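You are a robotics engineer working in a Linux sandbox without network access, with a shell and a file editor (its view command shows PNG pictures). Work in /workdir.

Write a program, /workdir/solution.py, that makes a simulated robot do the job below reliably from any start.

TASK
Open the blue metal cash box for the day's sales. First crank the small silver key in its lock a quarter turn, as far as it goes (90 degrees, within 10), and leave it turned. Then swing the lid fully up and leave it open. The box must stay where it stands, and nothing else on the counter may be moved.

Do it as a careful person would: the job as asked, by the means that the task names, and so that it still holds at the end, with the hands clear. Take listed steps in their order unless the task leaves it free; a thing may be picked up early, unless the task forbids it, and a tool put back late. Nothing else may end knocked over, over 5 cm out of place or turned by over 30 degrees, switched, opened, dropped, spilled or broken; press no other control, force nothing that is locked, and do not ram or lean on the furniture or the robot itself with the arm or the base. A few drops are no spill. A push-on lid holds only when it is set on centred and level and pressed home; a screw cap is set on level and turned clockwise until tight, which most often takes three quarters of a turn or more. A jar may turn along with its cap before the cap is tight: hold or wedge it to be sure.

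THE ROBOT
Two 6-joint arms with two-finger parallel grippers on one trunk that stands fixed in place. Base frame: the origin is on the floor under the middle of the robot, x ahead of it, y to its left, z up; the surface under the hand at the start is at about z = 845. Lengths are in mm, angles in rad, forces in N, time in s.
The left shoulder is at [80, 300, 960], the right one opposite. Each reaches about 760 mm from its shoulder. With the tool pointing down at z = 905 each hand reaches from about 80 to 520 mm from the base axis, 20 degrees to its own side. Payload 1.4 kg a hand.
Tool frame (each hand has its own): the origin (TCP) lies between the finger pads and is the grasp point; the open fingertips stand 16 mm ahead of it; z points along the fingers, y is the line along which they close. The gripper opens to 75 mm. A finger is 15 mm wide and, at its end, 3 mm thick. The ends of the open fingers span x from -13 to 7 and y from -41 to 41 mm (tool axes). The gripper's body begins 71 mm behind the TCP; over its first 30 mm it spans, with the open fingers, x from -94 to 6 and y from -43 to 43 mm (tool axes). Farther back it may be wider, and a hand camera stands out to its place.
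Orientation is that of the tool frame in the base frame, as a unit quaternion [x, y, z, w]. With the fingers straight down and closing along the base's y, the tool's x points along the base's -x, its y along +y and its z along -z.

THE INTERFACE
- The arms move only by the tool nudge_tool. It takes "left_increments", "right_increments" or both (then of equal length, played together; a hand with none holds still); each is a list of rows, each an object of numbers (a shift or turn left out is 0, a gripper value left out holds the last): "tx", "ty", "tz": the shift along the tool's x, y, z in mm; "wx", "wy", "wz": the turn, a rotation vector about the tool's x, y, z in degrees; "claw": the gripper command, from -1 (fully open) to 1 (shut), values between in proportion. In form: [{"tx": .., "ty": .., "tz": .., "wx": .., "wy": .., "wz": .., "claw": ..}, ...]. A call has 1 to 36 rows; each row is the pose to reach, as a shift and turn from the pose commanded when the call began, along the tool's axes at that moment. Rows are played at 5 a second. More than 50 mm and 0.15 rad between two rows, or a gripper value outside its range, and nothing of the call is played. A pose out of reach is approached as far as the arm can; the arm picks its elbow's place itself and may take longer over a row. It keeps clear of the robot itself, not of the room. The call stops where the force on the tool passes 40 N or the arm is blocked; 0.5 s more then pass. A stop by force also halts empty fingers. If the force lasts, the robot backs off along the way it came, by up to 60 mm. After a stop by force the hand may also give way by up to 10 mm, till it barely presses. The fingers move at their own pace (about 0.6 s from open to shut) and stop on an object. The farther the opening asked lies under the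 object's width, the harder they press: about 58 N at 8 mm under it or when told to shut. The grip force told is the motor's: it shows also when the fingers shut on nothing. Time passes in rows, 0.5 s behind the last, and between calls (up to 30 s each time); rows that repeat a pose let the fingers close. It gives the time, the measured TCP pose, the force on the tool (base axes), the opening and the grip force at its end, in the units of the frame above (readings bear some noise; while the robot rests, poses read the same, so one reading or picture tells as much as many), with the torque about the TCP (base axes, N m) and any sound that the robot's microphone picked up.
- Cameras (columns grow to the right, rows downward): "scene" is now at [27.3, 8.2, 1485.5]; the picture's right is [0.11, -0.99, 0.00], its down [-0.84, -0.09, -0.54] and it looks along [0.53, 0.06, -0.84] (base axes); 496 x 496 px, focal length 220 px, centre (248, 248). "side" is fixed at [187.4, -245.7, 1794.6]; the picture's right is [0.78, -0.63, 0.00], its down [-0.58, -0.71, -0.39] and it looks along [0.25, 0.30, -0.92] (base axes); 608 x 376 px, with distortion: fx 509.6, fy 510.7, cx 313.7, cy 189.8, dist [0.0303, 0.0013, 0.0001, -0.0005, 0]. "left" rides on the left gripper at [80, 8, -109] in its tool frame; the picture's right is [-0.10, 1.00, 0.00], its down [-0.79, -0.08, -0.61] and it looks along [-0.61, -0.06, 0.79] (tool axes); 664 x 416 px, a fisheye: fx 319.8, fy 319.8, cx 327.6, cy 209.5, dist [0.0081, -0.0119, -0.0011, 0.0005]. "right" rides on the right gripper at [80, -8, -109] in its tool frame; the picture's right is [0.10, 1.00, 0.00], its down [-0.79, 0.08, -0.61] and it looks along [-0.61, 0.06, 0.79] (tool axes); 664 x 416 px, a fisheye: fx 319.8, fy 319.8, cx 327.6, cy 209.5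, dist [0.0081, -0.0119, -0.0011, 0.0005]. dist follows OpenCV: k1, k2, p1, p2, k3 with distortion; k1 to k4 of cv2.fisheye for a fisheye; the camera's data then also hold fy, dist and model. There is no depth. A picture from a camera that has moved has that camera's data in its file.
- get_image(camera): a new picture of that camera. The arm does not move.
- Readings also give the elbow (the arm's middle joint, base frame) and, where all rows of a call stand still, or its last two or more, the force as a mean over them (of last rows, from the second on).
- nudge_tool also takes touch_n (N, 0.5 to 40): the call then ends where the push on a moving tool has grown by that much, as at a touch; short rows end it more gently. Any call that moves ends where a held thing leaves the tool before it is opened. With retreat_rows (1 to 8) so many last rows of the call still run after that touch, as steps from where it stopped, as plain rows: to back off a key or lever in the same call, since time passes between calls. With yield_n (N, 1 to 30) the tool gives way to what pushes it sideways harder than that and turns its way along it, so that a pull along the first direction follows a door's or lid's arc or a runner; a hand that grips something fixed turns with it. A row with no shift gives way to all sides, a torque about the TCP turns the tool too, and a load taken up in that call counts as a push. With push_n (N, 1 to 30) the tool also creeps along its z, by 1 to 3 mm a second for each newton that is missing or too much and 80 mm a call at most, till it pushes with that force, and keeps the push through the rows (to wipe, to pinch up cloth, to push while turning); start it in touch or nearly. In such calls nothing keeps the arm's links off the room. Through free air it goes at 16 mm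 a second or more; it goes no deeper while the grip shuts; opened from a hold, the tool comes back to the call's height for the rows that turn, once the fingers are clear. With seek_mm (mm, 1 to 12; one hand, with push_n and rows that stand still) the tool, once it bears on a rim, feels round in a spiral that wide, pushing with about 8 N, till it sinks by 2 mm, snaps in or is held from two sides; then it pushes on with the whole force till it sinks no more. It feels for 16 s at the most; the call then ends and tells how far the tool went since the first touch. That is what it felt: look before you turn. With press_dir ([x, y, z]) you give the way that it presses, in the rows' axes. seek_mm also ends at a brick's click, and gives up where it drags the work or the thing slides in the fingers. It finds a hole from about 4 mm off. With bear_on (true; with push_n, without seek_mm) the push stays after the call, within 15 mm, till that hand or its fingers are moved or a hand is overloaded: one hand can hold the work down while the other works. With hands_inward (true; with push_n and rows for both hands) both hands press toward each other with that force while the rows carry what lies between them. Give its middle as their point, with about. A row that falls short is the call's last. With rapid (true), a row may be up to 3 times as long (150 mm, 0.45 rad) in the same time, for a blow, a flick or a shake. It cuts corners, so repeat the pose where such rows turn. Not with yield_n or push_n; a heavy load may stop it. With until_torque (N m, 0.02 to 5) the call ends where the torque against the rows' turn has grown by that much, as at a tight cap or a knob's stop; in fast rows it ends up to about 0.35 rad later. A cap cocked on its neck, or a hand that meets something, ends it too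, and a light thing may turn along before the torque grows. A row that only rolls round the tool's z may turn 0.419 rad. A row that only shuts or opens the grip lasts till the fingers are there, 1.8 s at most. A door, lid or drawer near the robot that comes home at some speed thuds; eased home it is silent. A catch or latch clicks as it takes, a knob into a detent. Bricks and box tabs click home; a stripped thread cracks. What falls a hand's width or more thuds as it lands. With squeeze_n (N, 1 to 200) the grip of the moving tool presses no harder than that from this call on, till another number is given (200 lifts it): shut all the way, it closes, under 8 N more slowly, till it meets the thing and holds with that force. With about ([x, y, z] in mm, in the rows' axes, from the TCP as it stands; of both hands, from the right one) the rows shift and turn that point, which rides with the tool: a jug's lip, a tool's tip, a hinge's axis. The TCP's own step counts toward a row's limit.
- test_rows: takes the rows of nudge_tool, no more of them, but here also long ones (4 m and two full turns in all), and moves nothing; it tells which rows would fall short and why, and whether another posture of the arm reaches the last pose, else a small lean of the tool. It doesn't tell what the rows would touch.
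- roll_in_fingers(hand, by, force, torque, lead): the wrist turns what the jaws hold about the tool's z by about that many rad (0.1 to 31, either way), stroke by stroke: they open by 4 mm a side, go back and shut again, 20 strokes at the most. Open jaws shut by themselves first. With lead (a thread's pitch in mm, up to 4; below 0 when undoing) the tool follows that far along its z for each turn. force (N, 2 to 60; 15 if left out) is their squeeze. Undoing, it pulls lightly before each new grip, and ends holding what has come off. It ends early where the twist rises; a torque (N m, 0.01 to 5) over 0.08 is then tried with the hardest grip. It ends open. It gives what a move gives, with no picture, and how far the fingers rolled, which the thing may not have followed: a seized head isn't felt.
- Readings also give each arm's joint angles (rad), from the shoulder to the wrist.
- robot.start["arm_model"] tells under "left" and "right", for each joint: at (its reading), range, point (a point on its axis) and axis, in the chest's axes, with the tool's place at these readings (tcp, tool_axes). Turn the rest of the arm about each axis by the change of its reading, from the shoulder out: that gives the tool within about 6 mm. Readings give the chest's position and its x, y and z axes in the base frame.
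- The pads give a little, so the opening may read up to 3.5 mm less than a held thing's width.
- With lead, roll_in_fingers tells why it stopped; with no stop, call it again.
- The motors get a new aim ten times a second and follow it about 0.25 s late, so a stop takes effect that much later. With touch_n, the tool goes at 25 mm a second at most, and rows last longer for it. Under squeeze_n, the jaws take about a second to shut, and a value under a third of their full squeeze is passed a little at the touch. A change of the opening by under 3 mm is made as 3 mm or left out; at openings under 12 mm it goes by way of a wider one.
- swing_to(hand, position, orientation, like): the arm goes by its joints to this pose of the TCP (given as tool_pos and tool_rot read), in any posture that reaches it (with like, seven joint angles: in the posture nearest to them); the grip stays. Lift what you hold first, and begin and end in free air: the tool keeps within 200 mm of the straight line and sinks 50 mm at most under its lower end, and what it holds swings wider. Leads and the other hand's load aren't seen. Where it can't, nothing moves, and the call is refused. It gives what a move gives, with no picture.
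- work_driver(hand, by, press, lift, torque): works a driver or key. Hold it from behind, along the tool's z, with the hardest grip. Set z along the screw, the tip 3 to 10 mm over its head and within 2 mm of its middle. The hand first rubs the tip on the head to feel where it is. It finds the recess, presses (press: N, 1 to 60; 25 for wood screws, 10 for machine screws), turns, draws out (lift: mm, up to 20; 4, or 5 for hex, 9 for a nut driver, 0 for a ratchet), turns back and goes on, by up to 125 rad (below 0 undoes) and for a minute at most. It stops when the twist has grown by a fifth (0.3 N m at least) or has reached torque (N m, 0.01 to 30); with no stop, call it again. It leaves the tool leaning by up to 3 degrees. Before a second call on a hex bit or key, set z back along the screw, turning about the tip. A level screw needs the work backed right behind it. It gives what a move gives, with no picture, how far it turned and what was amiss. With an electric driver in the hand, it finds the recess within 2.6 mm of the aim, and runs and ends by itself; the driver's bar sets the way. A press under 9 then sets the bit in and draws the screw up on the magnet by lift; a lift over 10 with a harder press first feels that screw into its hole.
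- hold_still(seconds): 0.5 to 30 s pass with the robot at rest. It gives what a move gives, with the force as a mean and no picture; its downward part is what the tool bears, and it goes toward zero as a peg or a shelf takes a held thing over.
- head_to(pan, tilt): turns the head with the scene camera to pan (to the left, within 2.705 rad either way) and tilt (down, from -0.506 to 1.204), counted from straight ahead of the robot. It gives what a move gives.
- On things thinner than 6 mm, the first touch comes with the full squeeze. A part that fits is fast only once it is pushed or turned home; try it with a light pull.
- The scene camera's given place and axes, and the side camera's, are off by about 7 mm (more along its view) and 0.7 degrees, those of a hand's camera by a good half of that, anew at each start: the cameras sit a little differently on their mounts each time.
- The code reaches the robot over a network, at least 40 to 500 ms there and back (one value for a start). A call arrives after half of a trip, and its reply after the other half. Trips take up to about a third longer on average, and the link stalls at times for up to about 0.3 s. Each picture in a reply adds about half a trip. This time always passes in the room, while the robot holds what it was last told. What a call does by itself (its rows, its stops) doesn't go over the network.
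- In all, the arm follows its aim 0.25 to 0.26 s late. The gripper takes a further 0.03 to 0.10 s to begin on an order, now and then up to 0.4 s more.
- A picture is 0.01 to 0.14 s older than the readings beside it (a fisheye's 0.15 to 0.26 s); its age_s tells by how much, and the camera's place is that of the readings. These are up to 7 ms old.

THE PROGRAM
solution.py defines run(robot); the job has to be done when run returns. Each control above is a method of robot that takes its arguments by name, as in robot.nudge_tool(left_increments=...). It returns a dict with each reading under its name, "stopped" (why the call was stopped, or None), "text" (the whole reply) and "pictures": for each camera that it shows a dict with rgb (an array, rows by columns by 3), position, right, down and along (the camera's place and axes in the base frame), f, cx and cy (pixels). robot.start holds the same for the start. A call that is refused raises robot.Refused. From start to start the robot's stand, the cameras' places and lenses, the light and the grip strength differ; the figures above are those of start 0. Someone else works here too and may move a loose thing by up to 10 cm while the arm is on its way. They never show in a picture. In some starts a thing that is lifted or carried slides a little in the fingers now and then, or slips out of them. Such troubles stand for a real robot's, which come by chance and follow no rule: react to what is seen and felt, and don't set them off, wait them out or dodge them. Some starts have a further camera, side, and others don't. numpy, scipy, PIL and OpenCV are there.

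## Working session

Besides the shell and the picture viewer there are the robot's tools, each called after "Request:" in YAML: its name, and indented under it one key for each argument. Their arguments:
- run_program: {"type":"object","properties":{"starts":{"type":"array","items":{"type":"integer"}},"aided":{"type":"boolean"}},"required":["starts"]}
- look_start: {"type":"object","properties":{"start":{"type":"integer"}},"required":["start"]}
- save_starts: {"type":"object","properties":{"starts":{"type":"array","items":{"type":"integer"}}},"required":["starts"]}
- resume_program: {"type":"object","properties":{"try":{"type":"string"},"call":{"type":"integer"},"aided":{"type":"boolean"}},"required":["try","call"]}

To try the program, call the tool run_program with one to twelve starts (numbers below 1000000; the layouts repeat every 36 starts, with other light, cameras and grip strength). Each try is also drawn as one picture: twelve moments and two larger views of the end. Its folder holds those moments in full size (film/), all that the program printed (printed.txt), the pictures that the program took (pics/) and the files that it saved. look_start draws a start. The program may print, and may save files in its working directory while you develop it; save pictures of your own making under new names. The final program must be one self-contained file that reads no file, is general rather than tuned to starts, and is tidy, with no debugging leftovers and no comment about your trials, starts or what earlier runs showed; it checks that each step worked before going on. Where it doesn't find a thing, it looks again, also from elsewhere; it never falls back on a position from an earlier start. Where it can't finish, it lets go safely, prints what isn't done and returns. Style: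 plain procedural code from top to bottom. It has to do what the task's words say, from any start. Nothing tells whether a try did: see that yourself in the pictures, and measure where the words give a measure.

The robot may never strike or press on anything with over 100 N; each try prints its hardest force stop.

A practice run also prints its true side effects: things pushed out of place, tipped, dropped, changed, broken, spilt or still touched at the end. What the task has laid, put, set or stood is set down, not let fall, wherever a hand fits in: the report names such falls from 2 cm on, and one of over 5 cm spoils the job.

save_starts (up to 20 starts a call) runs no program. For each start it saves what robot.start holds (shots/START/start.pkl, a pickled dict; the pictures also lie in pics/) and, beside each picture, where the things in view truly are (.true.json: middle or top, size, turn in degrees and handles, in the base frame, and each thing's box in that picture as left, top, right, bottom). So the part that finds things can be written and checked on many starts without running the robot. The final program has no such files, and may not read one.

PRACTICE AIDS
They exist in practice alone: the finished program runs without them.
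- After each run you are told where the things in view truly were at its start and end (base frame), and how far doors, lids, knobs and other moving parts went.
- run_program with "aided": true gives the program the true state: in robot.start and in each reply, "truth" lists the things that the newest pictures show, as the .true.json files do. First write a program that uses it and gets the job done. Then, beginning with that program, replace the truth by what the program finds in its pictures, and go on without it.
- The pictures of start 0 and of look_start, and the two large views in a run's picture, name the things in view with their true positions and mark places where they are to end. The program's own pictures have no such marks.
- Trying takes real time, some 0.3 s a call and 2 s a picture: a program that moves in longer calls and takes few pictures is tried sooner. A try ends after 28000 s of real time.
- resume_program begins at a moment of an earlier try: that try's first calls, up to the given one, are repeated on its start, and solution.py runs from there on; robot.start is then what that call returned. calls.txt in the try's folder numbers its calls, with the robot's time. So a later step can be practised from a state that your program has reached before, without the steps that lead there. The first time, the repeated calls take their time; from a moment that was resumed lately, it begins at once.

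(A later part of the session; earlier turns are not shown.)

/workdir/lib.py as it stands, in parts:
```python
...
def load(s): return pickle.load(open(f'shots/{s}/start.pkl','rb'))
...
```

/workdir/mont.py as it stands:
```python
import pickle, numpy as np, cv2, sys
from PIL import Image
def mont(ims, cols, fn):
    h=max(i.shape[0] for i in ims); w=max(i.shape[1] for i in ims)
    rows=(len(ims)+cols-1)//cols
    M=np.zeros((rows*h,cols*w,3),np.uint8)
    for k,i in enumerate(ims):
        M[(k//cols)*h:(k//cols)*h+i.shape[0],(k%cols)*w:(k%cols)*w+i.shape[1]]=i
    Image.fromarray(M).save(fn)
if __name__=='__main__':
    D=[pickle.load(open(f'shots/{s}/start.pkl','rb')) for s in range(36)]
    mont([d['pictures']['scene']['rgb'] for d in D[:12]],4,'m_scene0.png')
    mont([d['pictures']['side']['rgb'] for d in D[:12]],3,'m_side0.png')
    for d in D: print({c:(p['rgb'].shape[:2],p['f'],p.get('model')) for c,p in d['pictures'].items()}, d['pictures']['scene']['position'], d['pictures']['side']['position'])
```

Request:
run_program:
  starts: [1,2,3,5,6,7]
  aided: true

```text
start 1: the program ran to its end; ended at 24 s after 24 calls; force stops 0; side effects: none; picture: runs/004_start1/film.png
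truly, at the start (base frame, mm): cash box key middle [381.0, 0.0, 885.0], turned to -0.0 degrees (shut 0.0, open 90.0); cash box lid middle [468.0, 0.0, 920.0], turned to -0.0 degrees (shut 0.0, open 100.0); soy sauce bottle middle [630.0, -315.0, 942.0], turned -160.0 degrees; credit slip middle [650.0, 322.0, 846.0], its own corners [[585.0, 286.0, 845.0], [712.0, 282.0, 845.0], [715.0, 358.0, 845.0], [588.0, 362.0, 845.0]], 100% lying open; fish sauce bottle middle [640.0, -230.0, 930.0], turned -50.0 degrees; empty refill bottle middle [650.0, 225.0, 942.0], turned -90.0 degrees; coin middle [625.0, 440.0, 846.0], turned -90.0 degrees; soy sauce bottle middle [645.0, -400.0, 942.0], turned 70.0 degrees; soy sauce cap middle [630.0, -315.0, 1033.0], turned -160.0 degrees; fish sauce cap middle [640.0, -230.0, 1011.0], turned -50.0 degrees; kitchen scale tare button middle [619.0, -105.0, 864.0], slid to -0.0 (shut 0.0, open 2.0); refill bottle cap middle [650.0, 225.0, 1033.0], turned -90.0 degrees; soy sauce bottle middle [635.0, -480.0, 942.0], turned 25.0 degrees; coin middle [680.0, 400.0, 846.0], turned -40.0 degrees; soy sauce cap middle [645.0, -400.0, 1033.0], turned 70.0 degrees; cash box middle [468.0, 0.0, 873.0], turned -90.0 degrees
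truly, at the end (base frame, mm): cash box key middle [381.0, 0.0, 885.0], turned to -0.0 degrees (shut 0.0, open 90.0); cash box lid middle [468.0, 0.0, 920.0], turned to -0.0 degrees (shut 0.0, open 100.0); cash box middle [468.0, 0.0, 873.0], turned -90.0 degrees; soy sauce cap middle [630.0, -315.0, 1033.0], turned -160.0 degrees; soy sauce bottle middle [630.0, -315.0, 942.0], turned -160.0 degrees; fish sauce cap middle [640.0, -230.0, 1011.0], turned -50.0 degrees; fish sauce bottle middle [640.0, -230.0, 930.0], turned -50.0 degrees; soy sauce cap middle [645.0, -400.0, 1033.0], turned 70.0 degrees; soy sauce bottle middle [645.0, -400.0, 942.0], turned 70.0 degrees; soy sauce cap middle [635.0, -480.0, 1033.0], turned 25.0 degrees; soy sauce bottle middle [635.0, -480.0, 942.0], turned 25.0 degrees; kitchen scale tare button middle [619.0, -105.0, 864.0], slid to -0.0 (shut 0.0, open 2.0); tuna can middle [760.0, -295.0, 893.0], turned -165.0 degrees; spicy tuna can middle [763.0, -380.0, 893.0], turned -30.0 degrees; kitchen scale middle [705.0, -50.0, 854.0], turned -90.0 degrees; empty refill bottle middle [650.0, 225.0, 942.0], turned -90.0 degrees
truly, parts that move: cash box key turns from 0 (shut) to 90 (open) degrees: -0 at the start, -0 to -0 on the way, -0 at the end; cash box lid turns from 0 (shut) to 100 (open) degrees: -0 at the start, -0 to -0 on the way, -0 at the end; kitchen scale tare button slides from 0 (shut) to 2 (open) mm: -0 at the start, -0 to -0 on the way, -0 at the end
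up t 1.6 P [ 387.4 -303.6  989.6] cmd-P [-0.3  0.8  4.7] dR [-0.  -0.9  0.1] F [-4.0, 0.7, -4.0] T [0.0, -0.06, -0.01] open 75.0 0.0 q [-0.  8.  0. 92. 65. 90. -0.] None []
c t 3.5 P [ 386.8 -303.4  990.2] cmd-P [0.3 0.6 4.1] dR [-0.  -0.9  0.1] F [-0.5, -0.1, -2.3] T [0.01, 0.0, 0.04] open 38.0 0.0 q [-0.  8.  0. 92. 65. 90. -0.] None []
c t 5.2 P [ 386.9 -303.4  990.7] cmd-P [0.2 0.6 3.6] dR [-0.  -0.9  0.1] F [1.4, 0.6, -1.1] T [0.0, 0.04, -0.02] open 14.9 0.0 q [-0.  8.  0. 92. 65. 90. -0.] None []
c t 7.2 P [ 386.7 -303.5  991.3] cmd-P [0.4 0.7 3. ] dR [-0.  -0.9  0.1] F [-0.5, -0.9, -1.8] T [-0.03, -0.05, 0.01] open 74.5 0.0 q [-0.  8.  0. 92. 65. 90. -0.] None []
up t 8.8 P [390.5 301.6 998. ] cmd-P [-0.1  0.9  4.4] dR [-0.1 -0.6  0. ] F [-0.2, 0.7, -2.4] T [0.0, -0.09, 0.01] open 75.0 0.1 q [-0.  8.  0. 91. 66. 90. -0.] None []
c t 10.5 P [390.5 301.7 998.2] cmd-P [-0.1  0.8  4.2] dR [-0.1 -0.6  0. ] F [0.4, 0.2, -0.6] T [-0.02, -0.09, -0.01] open 38.0 0.1 q [-0.  8.  0. 91. 66. 90. -0.] None []
c t 12.2 P [390.5 301.7 998.3] cmd-P [-0.1  0.8  4.1] dR [-0.1 -0.5 -0.1] F [1.5, -0.8, -0.5] T [-0.02, -0.05, 0.02] open 14.9 0.2 q [-0.  8.  0. 91. 66. 90. -0.] None []
c t 14.1 P [390.5 301.3 998.4] cmd-P [-0.1  1.2  4. ] dR [-0.1 -0.5  0. ] F [2.0, -0.8, -0.6] T [0.04, -0.03, -0.03] open 75.0 0.2 q [ 0.  8.  0. 91. 66. 90. -0.] None []
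view t 17.3 P [329.2   4.2 980.3] cmd-P [ 0.8 -4.2 -0.3] dR [-0.1 -0.6  0.2] F [-1.3, 3.5, -1.6] T [-0.01, 0.06, -0.02] open 75.0 0.0 q [ 56.  12.   0.  96.  48. 122.  49.] None []
view2 t 19.5 P [330.9  -0.6 926.7] cmd-P [-0.9  0.6 -1.7] dR [ 0.5 -0.3  0.1] F [1.6, -3.1, 1.4] T [0.01, 0.06, -0.05] open 75.0 0.1 q [ 65.   9.   0. 125.   3. 145.  43.] None []
pre t 21.4 P [333.8   0.4 885.1] cmd-P [-0.8 -0.4 -2.1] dR [ 0.1 -0.5  0.2] F [0.9, 0.4, 2.3] T [0.01, 0.04, -0.06] open 75.0 0.1 q [ 69.  24.   0. 140. -52. 157.  21.] None []
c t 23.3 P [334.3   0.3 885.8] cmd-P [-1.3 -0.3 -2.8] dR [ 0.2 -0.  -0. ] F [0.8, 0.1, 0.4] T [0.0, -0.02, -0.02] open 22.3 0.1 q [ 69.  25.   0. 140. -54. 158.  20.] None []

start 2: the program ran to its end; ended at 26 s after 24 calls; force stops 0; side effects: none; picture: runs/004_start2/film.png
truly, at the start (base frame, mm): cash box key middle [431.0, 0.0, 885.0], turned to -0.0 degrees (shut 0.0, open 90.0); cash box lid middle [518.0, 0.0, 920.0], turned to -0.0 degrees (shut 0.0, open 100.0); soy sauce bottle middle [680.0, -315.0, 942.0], turned -160.0 degrees; credit slip middle [700.0, 322.0, 846.0], its own corners [[635.0, 286.0, 845.0], [762.0, 282.0, 845.0], [765.0, 358.0, 845.0], [638.0, 362.0, 845.0]], 100% lying open; fish sauce bottle middle [690.0, -230.0, 930.0], turned -50.0 degrees; coin middle [675.0, 440.0, 846.0], turned -90.0 degrees; empty refill bottle middle [700.0, 225.0, 942.0], turned -90.0 degrees; soy sauce bottle middle [695.0, -400.0, 942.0], turned 70.0 degrees; soy sauce cap middle [680.0, -315.0, 1033.0], turned -160.0 degrees; cash box middle [518.0, 0.0, 873.0], turned -90.0 degrees; fish sauce cap middle [690.0, -230.0, 1011.0], turned -50.0 degrees; kitchen scale tare button middle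 [669.0, -105.0, 864.0], slid to -0.0 (shut 0.0, open 2.0); soy sauce bottle middle [685.0, -480.0, 942.0], turned 25.0 degrees; refill bottle cap middle [700.0, 225.0, 1033.0], turned -90.0 degrees; coin middle [730.0, 400.0, 846.0], turned -40.0 degrees; soy sauce cap middle [695.0, -400.0, 1033.0], turned 70.0 degrees
truly, at the end (base frame, mm): cash box key middle [431.0, 0.0, 885.0], turned to -0.0 degrees (shut 0.0, open 90.0); cash box lid middle [518.0, 0.0, 920.0], turned to -0.0 degrees (shut 0.0, open 100.0); cash box middle [518.0, 0.0, 873.0], turned -90.0 degrees; kitchen scale tare button middle [669.0, -105.0, 864.0], slid to -0.0 (shut 0.0, open 2.0); soy sauce cap middle [680.0, -315.0, 1033.0], turned -160.0 degrees; soy sauce bottle middle [680.0, -315.0, 942.0], turned -160.0 degrees; fish sauce cap middle [690.0, -230.0, 1011.0], turned -50.0 degrees; fish sauce bottle middle [690.0, -230.0, 930.0], turned -50.0 degrees; soy sauce cap middle [695.0, -400.0, 1033.0], turned 70.0 degrees; soy sauce bottle middle [695.0, -400.0, 942.0], turned 70.0 degrees; soy sauce cap middle [685.0, -480.0, 1033.0], turned 25.0 degrees; soy sauce bottle middle [685.0, -480.0, 942.0], turned 25.0 degrees; kitchen scale middle [755.0, -50.0, 854.0], turned -90.0 degrees; empty refill bottle middle [700.0, 225.0, 942.0], turned -90.0 degrees; rice scoop middle [770.0, 110.0, 866.0], turned 2.0 degrees; left counter cupboard door middle [439.0, 94.0, 483.0], turned to 0.0 degrees (shut 0.0, open 108.0)
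truly, parts that move: cash box key turns from 0 (shut) to 90 (open) degrees: -0 at the start, -0 to -0 on the way, -0 at the end; cash box lid turns from 0 (shut) to 100 (open) degrees: -0 at the start, -0 to -0 on the way, -0 at the end; kitchen scale tare button slides from 0 (shut) to 2 (open) mm: -0 at the start, -0 to -0 on the way, -0 at the end; left counter cupboard door turns from 0 (shut) to 108 (open) degrees: 0 at the start, 0 to 0 on the way, 0 at the end
up t 1.7 P [ 385.7 -303.2  990.3] cmd-P [-2.   0.1  4.5] dR [-0.1 -0.5  0. ] F [0.6, -1.2, -1.2] T [0.03, 0.0, 0.02] open 75.0 0.0 q [-0.  9.  0. 92. 65. 90. -0.] None []
c t 3.6 P [ 385.  -303.4  990.4] cmd-P [-1.3  0.3  4.4] dR [-0.1 -0.6  0. ] F [0.8, 0.1, -2.0] T [-0.01, -0.06, 0.02] open 38.1 0.0 q [-0.  9.  0. 92. 66. 90. -0.] None []
c t 5.5 P [ 384.8 -303.5  990.8] cmd-P [-1.1  0.4  4. ] dR [-0.1 -0.6  0. ] F [-1.3, 0.1, -1.2] T [0.0, -0.09, 0.0] open 15.0 0.1 q [-1.  9.  0. 92. 66. 90. -0.] None []
c t 7.6 P [ 384.8 -303.7  990.9] cmd-P [-1.1  0.6  3.9] dR [-0.1 -0.6  0. ] F [-0.7, 0.7, -1.7] T [0.01, -0.02, 0.02] open 74.7 0.0 q [-1.  9.  0. 92. 66. 90. -0.] None []
up t 9.3 P [386.2 303.4 990.4] cmd-P [ 2.1 -0.5  5. ] dR [-0.  -0.8  0.1] F [-0.4, -0.1, -3.0] T [-0.01, -0.02, 0.02] open 75.0 0.1 q [-0.  8.  0. 93. 65. 90. -0.] None []
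c t 11.2 P [386.  302.9 991.6] cmd-P [2.3 0.  3.8] dR [ 0.  -0.4 -0.1] F [0.7, -0.5, -1.1] T [-0.02, -0.02, -0.06] open 38.1 0.1 q [-0.  8.  0. 93. 65. 90. -0.] None []
c t 13.1 P [385.9 303.2 991.6] cmd-P [ 2.4 -0.3  3.8] dR [-0.1 -0.4 -0.2] F [0.3, -0.1, -1.9] T [0.01, -0.04, 0.0] open 15.0 0.0 q [-0.  8.  0. 93. 65. 90. -0.] None []
c t 15.2 P [386.3 303.2 992.5] cmd-P [ 2.  -0.3  2.9] dR [ 0.  -0.3 -0.1] F [0.4, 0.4, -1.6] T [-0.03, -0.05, -0.01] open 75.0 0.2 q [-0.  8.  0. 93. 65. 90. -0.] None []
view t 18.6 P [380.9   3.2 978. ] cmd-P [-0.9 -3.2  2. ] dR [-0.1 -0.5  0.3] F [-2.1, 4.4, -3.2] T [-0.03, 0.05, -0.02] open 75.0 0.0 q [ 50.  18.   0.  89.  45. 119.  42.] None []
view2 t 21.1 P [380.9   1.  925.5] cmd-P [-0.9 -1.  -0.5] dR [ 0.4 -0.2 -0.2] F [1.3, -2.5, 0.7] T [0.01, 0.05, -0.1] open 75.0 0.0 q [ 58.  14.   0. 121.  -4. 140.  34.] None []
pre t 23.5 P [385.9  -0.4 888.2] cmd-P [-2.9  0.4 -5.2] dR [0.7 0.3 0.1] F [-0.3, -0.6, 2.1] T [0.04, 0.05, 0.01] open 75.0 0.1 q [ 61.  28.   0. 135. -58. 150.  14.] None []
c t 25.6 P [385.6   0.1 885.9] cmd-P [-2.6 -0.1 -2.9] dR [0.8 0.3 0.1] F [0.9, -0.4, 2.0] T [0.01, 0.0, 0.05] open 22.8 0.0 q [ 61.  29.   0. 136. -59. 150.  14.] None []

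start 3: the program ran to its end; ended at 21 s after 24 calls; force stops 0; side effects: none; picture: runs/004_start3/film.png
truly, at the start (base frame, mm): cash box key middle [381.0, -50.0, 885.0], turned to -0.0 degrees (shut 0.0, open 90.0); cash box lid middle [468.0, -50.0, 920.0], turned to -0.0 degrees (shut 0.0, open 100.0); soy sauce bottle middle [630.0, -365.0, 942.0], turned -160.0 degrees; coin middle [625.0, 390.0, 846.0], turned -90.0 degrees; fish sauce bottle middle [640.0, -280.0, 930.0], turned -50.0 degrees; credit slip middle [650.0, 272.0, 846.0], its own corners [[585.0, 236.0, 845.0], [712.0, 232.0, 845.0], [715.0, 308.0, 845.0], [588.0, 312.0, 845.0]], 100% lying open; cash box middle [468.0, -50.0, 873.0], turned -90.0 degrees; kitchen scale tare button middle [619.0, -155.0, 864.0], slid to -0.0 (shut 0.0, open 2.0); fish sauce cap middle [640.0, -280.0, 1011.0], turned -50.0 degrees; empty refill bottle middle [650.0, 175.0, 942.0], turned -90.0 degrees; soy sauce cap middle [630.0, -365.0, 1033.0], turned -160.0 degrees; coin middle [680.0, 350.0, 846.0], turned -40.0 degrees; soy sauce bottle middle [645.0, -450.0, 942.0], turned 70.0 degrees; top counter drawer middle [589.0, 488.0, 731.0], slid to 0.0 (shut 0.0, open 475.0); refill bottle cap middle [650.0, 175.0, 1033.0], turned -90.0 degrees; soy sauce cap middle [645.0, -450.0, 1033.0], turned 70.0 degrees
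truly, at the end (base frame, mm): cash box key middle [381.0, -50.0, 885.0], turned to -0.0 degrees (shut 0.0, open 90.0); cash box lid middle [468.0, -50.0, 920.0], turned to -0.0 degrees (shut 0.0, open 100.0); cash box middle [468.0, -50.0, 873.0], turned -90.0 degrees; soy sauce cap middle [630.0, -365.0, 1033.0], turned -160.0 degrees; fish sauce cap middle [640.0, -280.0, 1011.0], turned -50.0 degrees; soy sauce bottle middle [630.0, -365.0, 942.0], turned -160.0 degrees; fish sauce bottle middle [640.0, -280.0, 930.0], turned -50.0 degrees; kitchen scale tare button middle [619.0, -155.0, 864.0], slid to -0.0 (shut 0.0, open 2.0); soy sauce cap middle [645.0, -450.0, 1033.0], turned 70.0 degrees; soy sauce bottle middle [645.0, -450.0, 942.0], turned 70.0 degrees; soy sauce cap middle [635.0, -530.0, 1033.0], turned 25.0 degrees; soy sauce bottle middle [635.0, -530.0, 942.0], turned 25.0 degrees; kitchen scale middle [705.0, -100.0, 854.0], turned -90.0 degrees; empty refill bottle middle [650.0, 175.0, 942.0], turned -90.0 degrees; tuna can middle [760.0, -345.0, 893.0], turned -165.0 degrees; rice scoop middle [720.0, 60.0, 866.0], turned 2.0 degrees
truly, parts that move: cash box key turns from 0 (shut) to 90 (open) degrees: -0 at the start, -0 to -0 on the way, -0 at the end; cash box lid turns from 0 (shut) to 100 (open) degrees: -0 at the start, -0 to -0 on the way, -0 at the end; kitchen scale tare button slides from 0 (shut) to 2 (open) mm: -0 at the start, -0 to -0 on the way, -0 at the end; top counter drawer slides from 0 (shut) to 475 (open) mm: 0 at the start, 0 to 0 on the way, 0 at the end
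up t 1.6 P [ 384.6 -299.8  990.9] cmd-P [-0.2  0.   3.5] dR [-0.  -0.5  0.1] F [-0.6, 0.2, -2.4] T [0.02, -0.08, -0.02] open 75.0 0.0 q [-0.  8.  0. 93. 65. 89. -0.] None []
c t 3.0 P [ 383.8 -299.9  991. ] cmd-P [0.6 0.1 3.4] dR [-0.  -0.6  0.1] F [-0.8, 0.1, -2.2] T [-0.04, -0.03, -0.04] open 38.0 0.0 q [-0.  8.  0. 92. 65. 89. -0.] None []
c t 4.4 P [ 383.8 -300.1  991. ] cmd-P [0.6 0.3 3.4] dR [-0.  -0.5  0.1] F [1.2, 0.5, -1.9] T [-0.01, -0.07, 0.0] open 15.0 0.0 q [-0.  8.  0. 92. 65. 89. -0.] None []
c t 6.0 P [ 383.9 -299.9  991.1] cmd-P [0.5 0.1 3.3] dR [ 0.1 -0.5  0.1] F [0.4, -0.7, -1.1] T [-0.01, -0.03, -0.03] open 75.0 0.0 q [-0.  8.  0. 92. 65. 89. -0.] None []
up t 7.6 P [387.7 297.9 990.5] cmd-P [-0.9  0.9  3.9] dR [-0.2 -0.6 -0.1] F [2.5, 0.3, -0.6] T [-0.01, -0.01, -0.04] open 75.0 0.0 q [ 0.  8.  0. 92. 65. 90. -0.] None []
c t 9.0 P [387.8 298.  990.6] cmd-P [-1.   0.8  3.8] dR [-0.1 -0.6  0.1] F [1.1, 0.4, -1.8] T [0.01, -0.03, 0.01] open 38.0 0.1 q [ 0.  8.  0. 92. 65. 90. -0.] None []
c t 10.4 P [387.8 297.9 990.6] cmd-P [-1.   0.9  3.8] dR [-0.1 -0.6  0.1] F [1.2, -0.5, -1.6] T [0.0, -0.07, 0.01] open 15.0 0.0 q [ 0.  8.  0. 92. 65. 90. -0.] None []
c t 12.1 P [387.8 298.1 990.7] cmd-P [-1.   0.7  3.7] dR [-0.1 -0.6  0.1] F [0.7, 0.2, -1.2] T [0.01, -0.03, 0.02] open 75.0 0.1 q [ 0.  8.  0. 92. 65. 90. -0.] None []
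view t 15.4 P [330.  -49.  981.3] cmd-P [ 0.  -1.  -1.3] dR [ 0.3 -0.5 -0. ] F [-0.9, 4.1, -2.1] T [-0.04, 0.06, -0.07] open 75.0 0.1 q [ 60.  22.   0.  81.  54. 123.  54.] None []
view2 t 17.1 P [331.8 -50.2 922.9] cmd-P [-1.8  0.2  2.1] dR [ 0.3 -0.6 -0.2] F [1.7, -5.1, 1.0] T [0.02, 0.05, -0.01] open 75.0 0.1 q [ 68.  19.   0. 112.  11. 147.  48.] None []
pre t 18.6 P [335.6 -51.3 887.9] cmd-P [-2.6  1.3 -4.9] dR [ 0.7 -0.2  0. ] F [0.0, -0.5, 3.0] T [0.01, 0.04, -0.04] open 75.0 0.0 q [ 72.  30.   0. 127. -43. 160.  23.] None []
c t 20.6 P [334.8 -50.2 886.2] cmd-P [-1.8  0.2 -3.2] dR [ 0.4 -0.   0.1] F [-0.3, 0.7, 2.0] T [-0.01, 0.06, -0.02] open 22.0 0.0 q [ 72.  30.   0. 128. -44. 160.  23.] None []

start 5: the program ran to its end; ended at 25 s after 24 calls; force stops 0; side effects: none; picture: runs/004_start5/film.png
truly, at the start (base frame, mm): cash box key middle [431.0, 0.0, 885.0], turned to -0.0 degrees (shut 0.0, open 90.0); cash box lid middle [518.0, 0.0, 920.0], turned to -0.0 degrees (shut 0.0, open 100.0); soy sauce bottle middle [680.0, -315.0, 942.0], turned -160.0 degrees; fish sauce bottle middle [690.0, -230.0, 930.0], turned -50.0 degrees; credit slip middle [700.0, 322.0, 846.0], its own corners [[635.0, 286.0, 845.0], [762.0, 282.0, 845.0], [765.0, 358.0, 845.0], [638.0, 362.0, 845.0]], 100% lying open; coin middle [675.0, 440.0, 846.0], turned -90.0 degrees; empty refill bottle middle [700.0, 225.0, 942.0], turned -90.0 degrees; soy sauce bottle middle [695.0, -400.0, 942.0], turned 70.0 degrees; soy sauce cap middle [680.0, -315.0, 1033.0], turned -160.0 degrees; cash box middle [518.0, 0.0, 873.0], turned -90.0 degrees; fish sauce cap middle [690.0, -230.0, 1011.0], turned -50.0 degrees; kitchen scale tare button middle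 [669.0, -105.0, 864.0], slid to -0.0 (shut 0.0, open 2.0); soy sauce bottle middle [685.0, -480.0, 942.0], turned 25.0 degrees; refill bottle cap middle [700.0, 225.0, 1033.0], turned -90.0 degrees; soy sauce cap middle [695.0, -400.0, 1033.0], turned 70.0 degrees; coin middle [730.0, 400.0, 846.0], turned -40.0 degrees
truly, at the end (base frame, mm): cash box key middle [431.0, 0.0, 885.0], turned to -0.0 degrees (shut 0.0, open 90.0); cash box lid middle [518.0, 0.0, 920.0], turned to -0.0 degrees (shut 0.0, open 100.0); cash box middle [518.0, 0.0, 873.0], turned -90.0 degrees; soy sauce cap middle [680.0, -315.0, 1033.0], turned -160.0 degrees; soy sauce bottle middle [680.0, -315.0, 942.0], turned -160.0 degrees; kitchen scale tare button middle [669.0, -105.0, 864.0], slid to -0.0 (shut 0.0, open 2.0); fish sauce cap middle [690.0, -230.0, 1011.0], turned -50.0 degrees; fish sauce bottle middle [690.0, -230.0, 930.0], turned -50.0 degrees; soy sauce cap middle [695.0, -400.0, 1033.0], turned 70.0 degrees; soy sauce bottle middle [695.0, -400.0, 942.0], turned 70.0 degrees; soy sauce cap middle [685.0, -480.0, 1033.0], turned 25.0 degrees; soy sauce bottle middle [685.0, -480.0, 942.0], turned 25.0 degrees; kitchen scale middle [755.0, -50.0, 854.0], turned -90.0 degrees; empty refill bottle middle [700.0, 225.0, 942.0], turned -90.0 degrees; rice scoop middle [770.0, 110.0, 866.0], turned 2.0 degrees; left counter cupboard door middle [439.0, 94.0, 483.0], turned to 0.0 degrees (shut 0.0, open 108.0)
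truly, parts that move: cash box key turns from 0 (shut) to 90 (open) degrees: -0 at the start, -0 to -0 on the way, -0 at the end; cash box lid turns from 0 (shut) to 100 (open) degrees: -0 at the start, -0 to -0 on the way, -0 at the end; kitchen scale tare button slides from 0 (shut) to 2 (open) mm: -0 at the start, -0 to -0 on the way, -0 at the end; left counter cupboard door turns from 0 (shut) to 108 (open) degrees: 0 at the start, 0 to 0 on the way, 0 at the end
up t 1.7 P [ 387.4 -301.3  989.3] cmd-P [-0.5 -0.2  4.8] dR [ 0.1 -0.5  0. ] F [-0.7, 0.7, -1.9] T [0.05, -0.04, 0.0] open 75.0 0.1 q [-0.  8.  0. 93. 65. 90. -0.] None []
c t 3.5 P [ 388.4 -300.9  991.3] cmd-P [-1.5 -0.6  2.8] dR [ 0.1 -0.3 -0.1] F [-1.9, -0.6, -2.3] T [-0.02, -0.04, 0.05] open 38.0 0.0 q [-0.  8.  0. 92. 65. 90. -0.] None []
c t 5.2 P [ 388.4 -301.2  991.3] cmd-P [-1.5 -0.3  2.8] dR [ 0.1 -0.3  0. ] F [0.6, 0.6, -0.1] T [0.0, 0.0, 0.01] open 15.0 0.0 q [-0.  8.  0. 92. 65. 90. -0.] None []
c t 7.3 P [ 388.4 -301.   991.4] cmd-P [-1.5 -0.5  2.7] dR [ 0.1 -0.3 -0.1] F [1.3, -0.7, -0.6] T [0.04, 0.0, 0.02] open 74.8 0.0 q [-0.  8.  0. 92. 65. 90. -0.] None []
up t 9.0 P [384.1 303.5 988.4] cmd-P [ 2.4 -0.5  6.1] dR [-0.1 -0.5 -0.2] F [0.2, -1.5, -1.4] T [-0.01, -0.05, 0.0] open 75.0 0.1 q [-0.  8.  0. 94. 64. 90. -0.] None []
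c t 10.8 P [383.6 303.6 988.6] cmd-P [ 2.9 -0.6  5.9] dR [-0.1 -0.6 -0.2] F [-1.1, -0.1, -2.9] T [0.05, -0.03, -0.03] open 38.0 0.0 q [-0.  8.  0. 94. 65. 90. -0.] None []
c t 12.5 P [384.1 303.4 990. ] cmd-P [ 2.4 -0.4  4.5] dR [-0.1 -0.5 -0.2] F [-0.8, 0.0, -1.3] T [0.0, -0.07, 0.01] open 15.0 0.0 q [-0.  8.  0. 93. 65. 90. -0.] None []
c t 14.6 P [384.1 303.2 990.1] cmd-P [ 2.4 -0.2  4.4] dR [-0.1 -0.5 -0.1] F [-0.9, -1.3, -0.5] T [0.01, -0.03, -0.01] open 74.6 0.0 q [-0.  8.  0. 93. 65. 90. -0.] None []
view t 17.9 P [376.    4.  978.4] cmd-P [ 4.  -4.   1.6] dR [-0.1 -0.4  0.1] F [-3.5, 4.7, -2.9] T [0.04, 0.05, 0.04] open 74.6 0.1 q [ 50.  17.   0.  90.  46. 120.  43.] None []
view2 t 20.2 P [381.7  -2.2 926.9] cmd-P [-1.7  2.2 -1.9] dR [ 0.9 -0.1  0. ] F [1.4, -2.2, 0.7] T [-0.04, 0.06, 0.0] open 74.6 0.1 q [ 58.  14.   0. 121.  -4. 140.  34.] None []
pre t 22.3 P [384.   -2.1 885.9] cmd-P [-1.   2.1 -2.9] dR [0.7 0.3 0.3] F [0.6, 0.3, 2.9] T [0.03, 0.04, -0.01] open 74.6 0.0 q [ 61.  29.   0. 135. -59. 150.  14.] None []
c t 24.3 P [383.2  -0.3 883.6] cmd-P [-0.2  0.3 -0.6] dR [ 0.1 -0.1 -0.1] F [0.5, 0.2, 1.3] T [0.0, 0.0, -0.03] open 22.7 0.1 q [ 61.  29.   0. 135. -58. 150.  14.] None []

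start 6: the program ran to its end; ended at 25 s after 24 calls; force stops 0; side effects: none; picture: runs/004_start6/film.png
truly, at the start (base frame, mm): cash box key middle [381.0, -50.0, 885.0], turned to -0.0 degrees (shut 0.0, open 90.0); cash box lid middle [468.0, -50.0, 920.0], turned to -0.0 degrees (shut 0.0, open 100.0); soy sauce bottle middle [630.0, -365.0, 942.0], turned -160.0 degrees; fish sauce bottle middle [640.0, -280.0, 930.0], turned -50.0 degrees; credit slip middle [650.0, 272.0, 846.0], its own corners [[585.0, 236.0, 845.0], [712.0, 232.0, 845.0], [715.0, 308.0, 845.0], [588.0, 312.0, 845.0]], 100% lying open; cash box middle [468.0, -50.0, 873.0], turned -90.0 degrees; kitchen scale tare button middle [619.0, -155.0, 864.0], slid to -0.0 (shut 0.0, open 2.0); fish sauce cap middle [640.0, -280.0, 1011.0], turned -50.0 degrees; soy sauce cap middle [630.0, -365.0, 1033.0], turned -160.0 degrees; empty refill bottle middle [650.0, 175.0, 942.0], turned -90.0 degrees; soy sauce bottle middle [645.0, -450.0, 942.0], turned 70.0 degrees; top counter drawer middle [589.0, 488.0, 731.0], slid to 0.0 (shut 0.0, open 475.0); refill bottle cap middle [650.0, 175.0, 1033.0], turned -90.0 degrees; soy sauce cap middle [645.0, -450.0, 1033.0], turned 70.0 degrees; soy sauce bottle middle [635.0, -530.0, 942.0], turned 25.0 degrees; credit slip pad middle [655.0, 520.0, 849.0], turned -93.0 degrees
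truly, at the end (base frame, mm): cash box key middle [381.0, -50.0, 885.0], turned to -0.0 degrees (shut 0.0, open 90.0); cash box lid middle [468.0, -50.0, 920.0], turned to -0.0 degrees (shut 0.0, open 100.0); cash box middle [468.0, -50.0, 873.0], turned -90.0 degrees; fish sauce cap middle [640.0, -280.0, 1011.0], turned -50.0 degrees; soy sauce cap middle [630.0, -365.0, 1033.0], turned -160.0 degrees; soy sauce bottle middle [630.0, -365.0, 942.0], turned -160.0 degrees; fish sauce bottle middle [640.0, -280.0, 930.0], turned -50.0 degrees; kitchen scale tare button middle [619.0, -155.0, 864.0], slid to -0.0 (shut 0.0, open 2.0); soy sauce cap middle [645.0, -450.0, 1033.0], turned 70.0 degrees; soy sauce bottle middle [645.0, -450.0, 942.0], turned 70.0 degrees; soy sauce cap middle [635.0, -530.0, 1033.0], turned 25.0 degrees; soy sauce bottle middle [635.0, -530.0, 942.0], turned 25.0 degrees; kitchen scale middle [705.0, -100.0, 854.0], turned -90.0 degrees; tuna can middle [760.0, -345.0, 893.0], turned -165.0 degrees; empty refill bottle middle [650.0, 175.0, 942.0], turned -90.0 degrees; rice scoop middle [720.0, 60.0, 866.0], turned 2.0 degrees
truly, parts that move: cash box key turns from 0 (shut) to 90 (open) degrees: -0 at the start, -0 to -0 on the way, -0 at the end; cash box lid turns from 0 (shut) to 100 (open) degrees: -0 at the start, -0 to -0 on the way, -0 at the end; kitchen scale tare button slides from 0 (shut) to 2 (open) mm: -0 at the start, -0 to -0 on the way, -0 at the end; top counter drawer slides from 0 (shut) to 475 (open) mm: 0 at the start, 0 to 0 on the way, 0 at the end
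up t 1.6 P [ 388.4 -300.   988.8] cmd-P [ 1.2 -0.2  5.4] dR [ 0.1 -1.1  0.1] F [3.0, -1.0, -0.3] T [-0.01, 0.01, 0.01] open 75.0 0.0 q [-0.  8.  0. 93. 64. 90. -0.] None []
c t 3.4 P [ 388.4 -300.1  988.9] cmd-P [ 1.2 -0.1  5.3] dR [ 0.1 -1.1  0.1] F [2.2, 0.2, -1.0] T [-0.02, 0.0, 0.01] open 38.1 0.0 q [-0.  8.  0. 93. 64. 90. -0.] None []
c t 5.1 P [ 388.4 -300.2  989. ] cmd-P [1.2 0.  5.2] dR [ 0.1 -1.1  0.1] F [1.7, -0.4, -0.2] T [-0.02, 0.01, -0.04] open 15.0 0.0 q [-0.  8.  0. 93. 64. 90. -0.] None []
c t 7.1 P [ 388.5 -300.3  989.1] cmd-P [1.1 0.1 5.1] dR [ 0.1 -1.1  0.1] F [1.0, 0.1, -0.9] T [-0.02, 0.0, -0.02] open 74.7 0.1 q [-0.  8.  0. 93. 64. 90. -0.] None []
up t 8.8 P [386.4 303.7 988.9] cmd-P [ 1.  -0.8  5.8] dR [ 0.  -1.  -0.2] F [-0.5, -0.7, -2.0] T [-0.04, -0.03, 0.02] open 75.0 0.1 q [-0.  8.  0. 93. 65. 90. -0.] None []
c t 10.5 P [386.5 303.6 989.3] cmd-P [ 0.9 -0.7  5.4] dR [-0.  -0.9 -0.1] F [0.3, -0.1, -1.1] T [0.01, -0.03, 0.0] open 38.1 0.1 q [-0.  8.  0. 93. 65. 90. -0.] None []
c t 12.3 P [386.5 303.8 989.8] cmd-P [ 0.9 -0.9  4.9] dR [-0.1 -0.8 -0.2] F [1.3, -0.6, -0.4] T [-0.01, -0.02, 0.01] open 15.0 0.1 q [-0.  8.  0. 93. 65. 90. -0.] None []
c t 14.5 P [386.6 303.7 990.5] cmd-P [ 0.8 -0.8  4.2] dR [-0.  -0.8 -0.1] F [0.8, 0.0, -0.6] T [-0.02, 0.0, 0.01] open 75.0 0.1 q [-1.  8.  0. 93. 65. 90. -0.] None []
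view t 18.2 P [329.2 -47.4 981.3] cmd-P [ 0.8 -2.6 -1.3] dR [ 0.5 -0.4  0.2] F [-1.4, 5.7, -1.1] T [-0.04, 0.03, -0.06] open 75.0 0.1 q [ 60.  22.   0.  82.  54. 123.  54.] None []
view2 t 20.4 P [330.3 -51.7 928.5] cmd-P [-0.3  1.7 -3.5] dR [ 0.8 -0.3 -0.2] F [0.6, -1.8, 1.1] T [0.03, 0.09, 0.01] open 75.0 0.1 q [ 68.  19.   0. 111.  12. 147.  48.] None []
pre t 22.4 P [333.6 -52.6 888.9] cmd-P [-0.6  2.6 -5.9] dR [ 1.  -0.2  0.1] F [-0.5, 1.5, 3.0] T [0.01, 0.06, -0.06] open 75.0 0.1 q [ 72.  30.   0. 127. -43. 160.  24.] None []
c t 24.4 P [333.5 -52.6 888.8] cmd-P [-0.5  2.6 -5.8] dR [ 1.  -0.2  0.3] F [-0.5, -0.2, 2.4] T [-0.07, -0.01, -0.05] open 22.1 0.0 q [ 72.  30.   0. 127. -43. 160.  24.] None []

start 7: the program ran to its end; ended at 26 s after 24 calls; force stops 0; side effects: none; picture: runs/004_start7/film.png
truly, at the start (base frame, mm): cash box key middle [381.0, 0.0, 885.0], turned to -0.0 degrees (shut 0.0, open 90.0); cash box lid middle [468.0, 0.0, 920.0], turned to -0.0 degrees (shut 0.0, open 100.0); soy sauce bottle middle [630.0, -315.0, 942.0], turned -160.0 degrees; fish sauce bottle middle [640.0, -230.0, 930.0], turned -50.0 degrees; credit slip middle [650.0, 322.0, 846.0], its own corners [[585.0, 286.0, 845.0], [712.0, 282.0, 845.0], [715.0, 358.0, 845.0], [588.0, 362.0, 845.0]], 100% lying open; empty refill bottle middle [650.0, 225.0, 942.0], turned -90.0 degrees; coin middle [625.0, 440.0, 846.0], turned -90.0 degrees; soy sauce bottle middle [645.0, -400.0, 942.0], turned 70.0 degrees; soy sauce cap middle [630.0, -315.0, 1033.0], turned -160.0 degrees; fish sauce cap middle [640.0, -230.0, 1011.0], turned -50.0 degrees; kitchen scale tare button middle [619.0, -105.0, 864.0], slid to -0.0 (shut 0.0, open 2.0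); soy sauce bottle middle [635.0, -480.0, 942.0], turned 25.0 degrees; coin middle [680.0, 400.0, 846.0], turned -40.0 degrees; refill bottle cap middle [650.0, 225.0, 1033.0], turned -90.0 degrees; soy sauce cap middle [645.0, -400.0, 1033.0], turned 70.0 degrees; cash box middle [468.0, 0.0, 873.0], turned -90.0 degrees
truly, at the end (base frame, mm): cash box key middle [381.0, 0.0, 885.0], turned to -0.0 degrees (shut 0.0, open 90.0); cash box lid middle [468.0, 0.0, 920.0], turned to -0.0 degrees (shut 0.0, open 100.0); cash box middle [468.0, 0.0, 873.0], turned -90.0 degrees; soy sauce cap middle [630.0, -315.0, 1033.0], turned -160.0 degrees; soy sauce bottle middle [630.0, -315.0, 942.0], turned -160.0 degrees; fish sauce cap middle [640.0, -230.0, 1011.0], turned -50.0 degrees; fish sauce bottle middle [640.0, -230.0, 930.0], turned -50.0 degrees; soy sauce cap middle [645.0, -400.0, 1033.0], turned 70.0 degrees; soy sauce bottle middle [645.0, -400.0, 942.0], turned 70.0 degrees; kitchen scale tare button middle [619.0, -105.0, 864.0], slid to -0.0 (shut 0.0, open 2.0); soy sauce cap middle [635.0, -480.0, 1033.0], turned 25.0 degrees; soy sauce bottle middle [635.0, -480.0, 942.0], turned 25.0 degrees; kitchen scale middle [705.0, -50.0, 854.0], turned -90.0 degrees; empty refill bottle middle [650.0, 225.0, 942.0], turned -90.0 degrees; tuna can middle [760.0, -295.0, 893.0], turned -165.0 degrees; rice scoop middle [720.0, 110.0, 866.0], turned 2.0 degrees
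truly, parts that move: cash box key turns from 0 (shut) to 90 (open) degrees: -0 at the start, -0 to -0 on the way, -0 at the end; cash box lid turns from 0 (shut) to 100 (open) degrees: -0 at the start, -0 to -0 on the way, -0 at the end; kitchen scale tare button slides from 0 (shut) to 2 (open) mm: -0 at the start, -0 to -0 on the way, -0 at the end
up t 1.7 P [ 386.2 -302.7  989.7] cmd-P [1.7 1.2 4.6] dR [-0.1 -1.   0.1] F [4.4, 0.0, 0.2] T [0.01, 0.01, -0.06] open 74.9 0.0 q [-0.  8.  0. 93. 65. 90. -0.] None []
c t 3.8 P [ 386.2 -302.2  990.1] cmd-P [1.7 0.7 4.2] dR [-0.1 -1.  -0. ] F [0.6, -0.3, -1.1] T [0.02, 0.02, -0.02] open 38.0 0.0 q [-0.  8.  0. 93. 65. 90. -0.] None []
c t 5.7 P [ 386.3 -301.9  990.2] cmd-P [1.6 0.4 4.1] dR [-0.1 -1.  -0. ] F [0.4, 0.2, -0.5] T [0.06, -0.02, 0.0] open 14.9 0.0 q [-0.  8.  0. 93. 65. 90. -0.] None []
c t 7.8 P [ 386.4 -302.2  990.4] cmd-P [1.5 0.7 3.9] dR [-0.1 -0.9 -0. ] F [3.3, 0.1, 0.4] T [0.01, 0.02, 0.02] open 74.6 0.1 q [-0.  8.  0. 93. 65. 90. -0.] None []
up t 9.6 P [388.4 301.4 989.5] cmd-P [ 0.1 -0.2  5.3] dR [ 0.  -1.1 -0.2] F [0.9, 0.2, -1.5] T [0.02, -0.02, 0.0] open 74.9 0.1 q [-0.  9.  0. 92. 65. 90. -0.] None []
c t 11.7 P [388.4 301.4 989.9] cmd-P [ 0.1 -0.2  4.9] dR [ 0.  -1.  -0.2] F [1.5, 0.1, -0.4] T [0.02, 0.01, 0.02] open 38.0 0.0 q [-0.  8.  0. 92. 65. 90. -0.] None []
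c t 13.6 P [388.1 301.6 991.5] cmd-P [ 0.4 -0.4  3.3] dR [ 0.1 -0.6 -0.1] F [2.8, -0.3, -0.2] T [0.03, 0.03, 0.02] open 14.9 0.1 q [-0.  8.  0. 92. 65. 90. -0.] None []
c t 15.7 P [388.2 301.1 991.3] cmd-P [0.3 0.1 3.5] dR [ 0.1 -0.6  0.1] F [1.1, -0.3, -1.5] T [0.02, -0.02, 0.02] open 74.9 0.1 q [ 0.  8.  0. 92. 65. 90. -0.] None []
view t 19.0 P [329.    3.7 980.8] cmd-P [ 1.  -3.7 -0.8] dR [-0.1 -0.4  0.3] F [-1.5, 3.7, -2.7] T [-0.02, 0.03, -0.06] open 74.9 0.1 q [ 56.  12.   0.  96.  48. 122.  49.] None []
view2 t 21.5 P [330.4  -0.6 927. ] cmd-P [-0.4  0.6 -2. ] dR [ 0.7 -0.5 -0.2] F [0.5, -1.3, 1.5] T [-0.03, 0.08, 0.01] open 74.9 0.1 q [ 65.  10.   0. 124.   5. 145.  44.] None []
pre t 23.7 P [334.7  -1.6 886.4] cmd-P [-1.7  1.6 -3.4] dR [ 0.7  0.  -0.1] F [0.3, 0.6, 2.2] T [0.02, 0.05, -0.08] open 74.9 0.0 q [ 69.  25.   0. 140. -53. 158.  21.] None []
c t 25.8 P [334.3  -1.  885. ] cmd-P [-1.3  1.  -2. ] dR [ 0.5 -0.  -0.4] F [1.1, -0.2, -0.8] T [-0.02, 0.04, -0.06] open 22.4 0.1 q [ 69.  25.   0. 140. -53. 158.  21.] None []
```

```bash
cd /workdir; cat >> lib.py <<'E'
def logpics(folder):
    L=pickle.load(open(folder+'/log.pkl','rb')); out=[]; last=None
    for tag,r,c in L:
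        if 'left_tool_pos' in r: last=r
        for n,p in r.get('pictures',{}).items(): out.append((tag,n,p,last))
    return out
E
cat > t.py <<'E'
from lib import *
P=logpics('runs/004_start2')
ims=[p['rgb'] for t,n,p,r in P if t.startswith('up')]
ims=[(255*(i/255.)**0.7).astype(np.uint8) for i in ims]
for s in [1,3,7]:
    ims+=[p['rgb'] for t,n,p,r in logpics(f'runs/004_start{s}') if t=='up75' and n=='left']
mont(ims,3,'z.png')
E
python3 t.py
```

```text
(no output)
```

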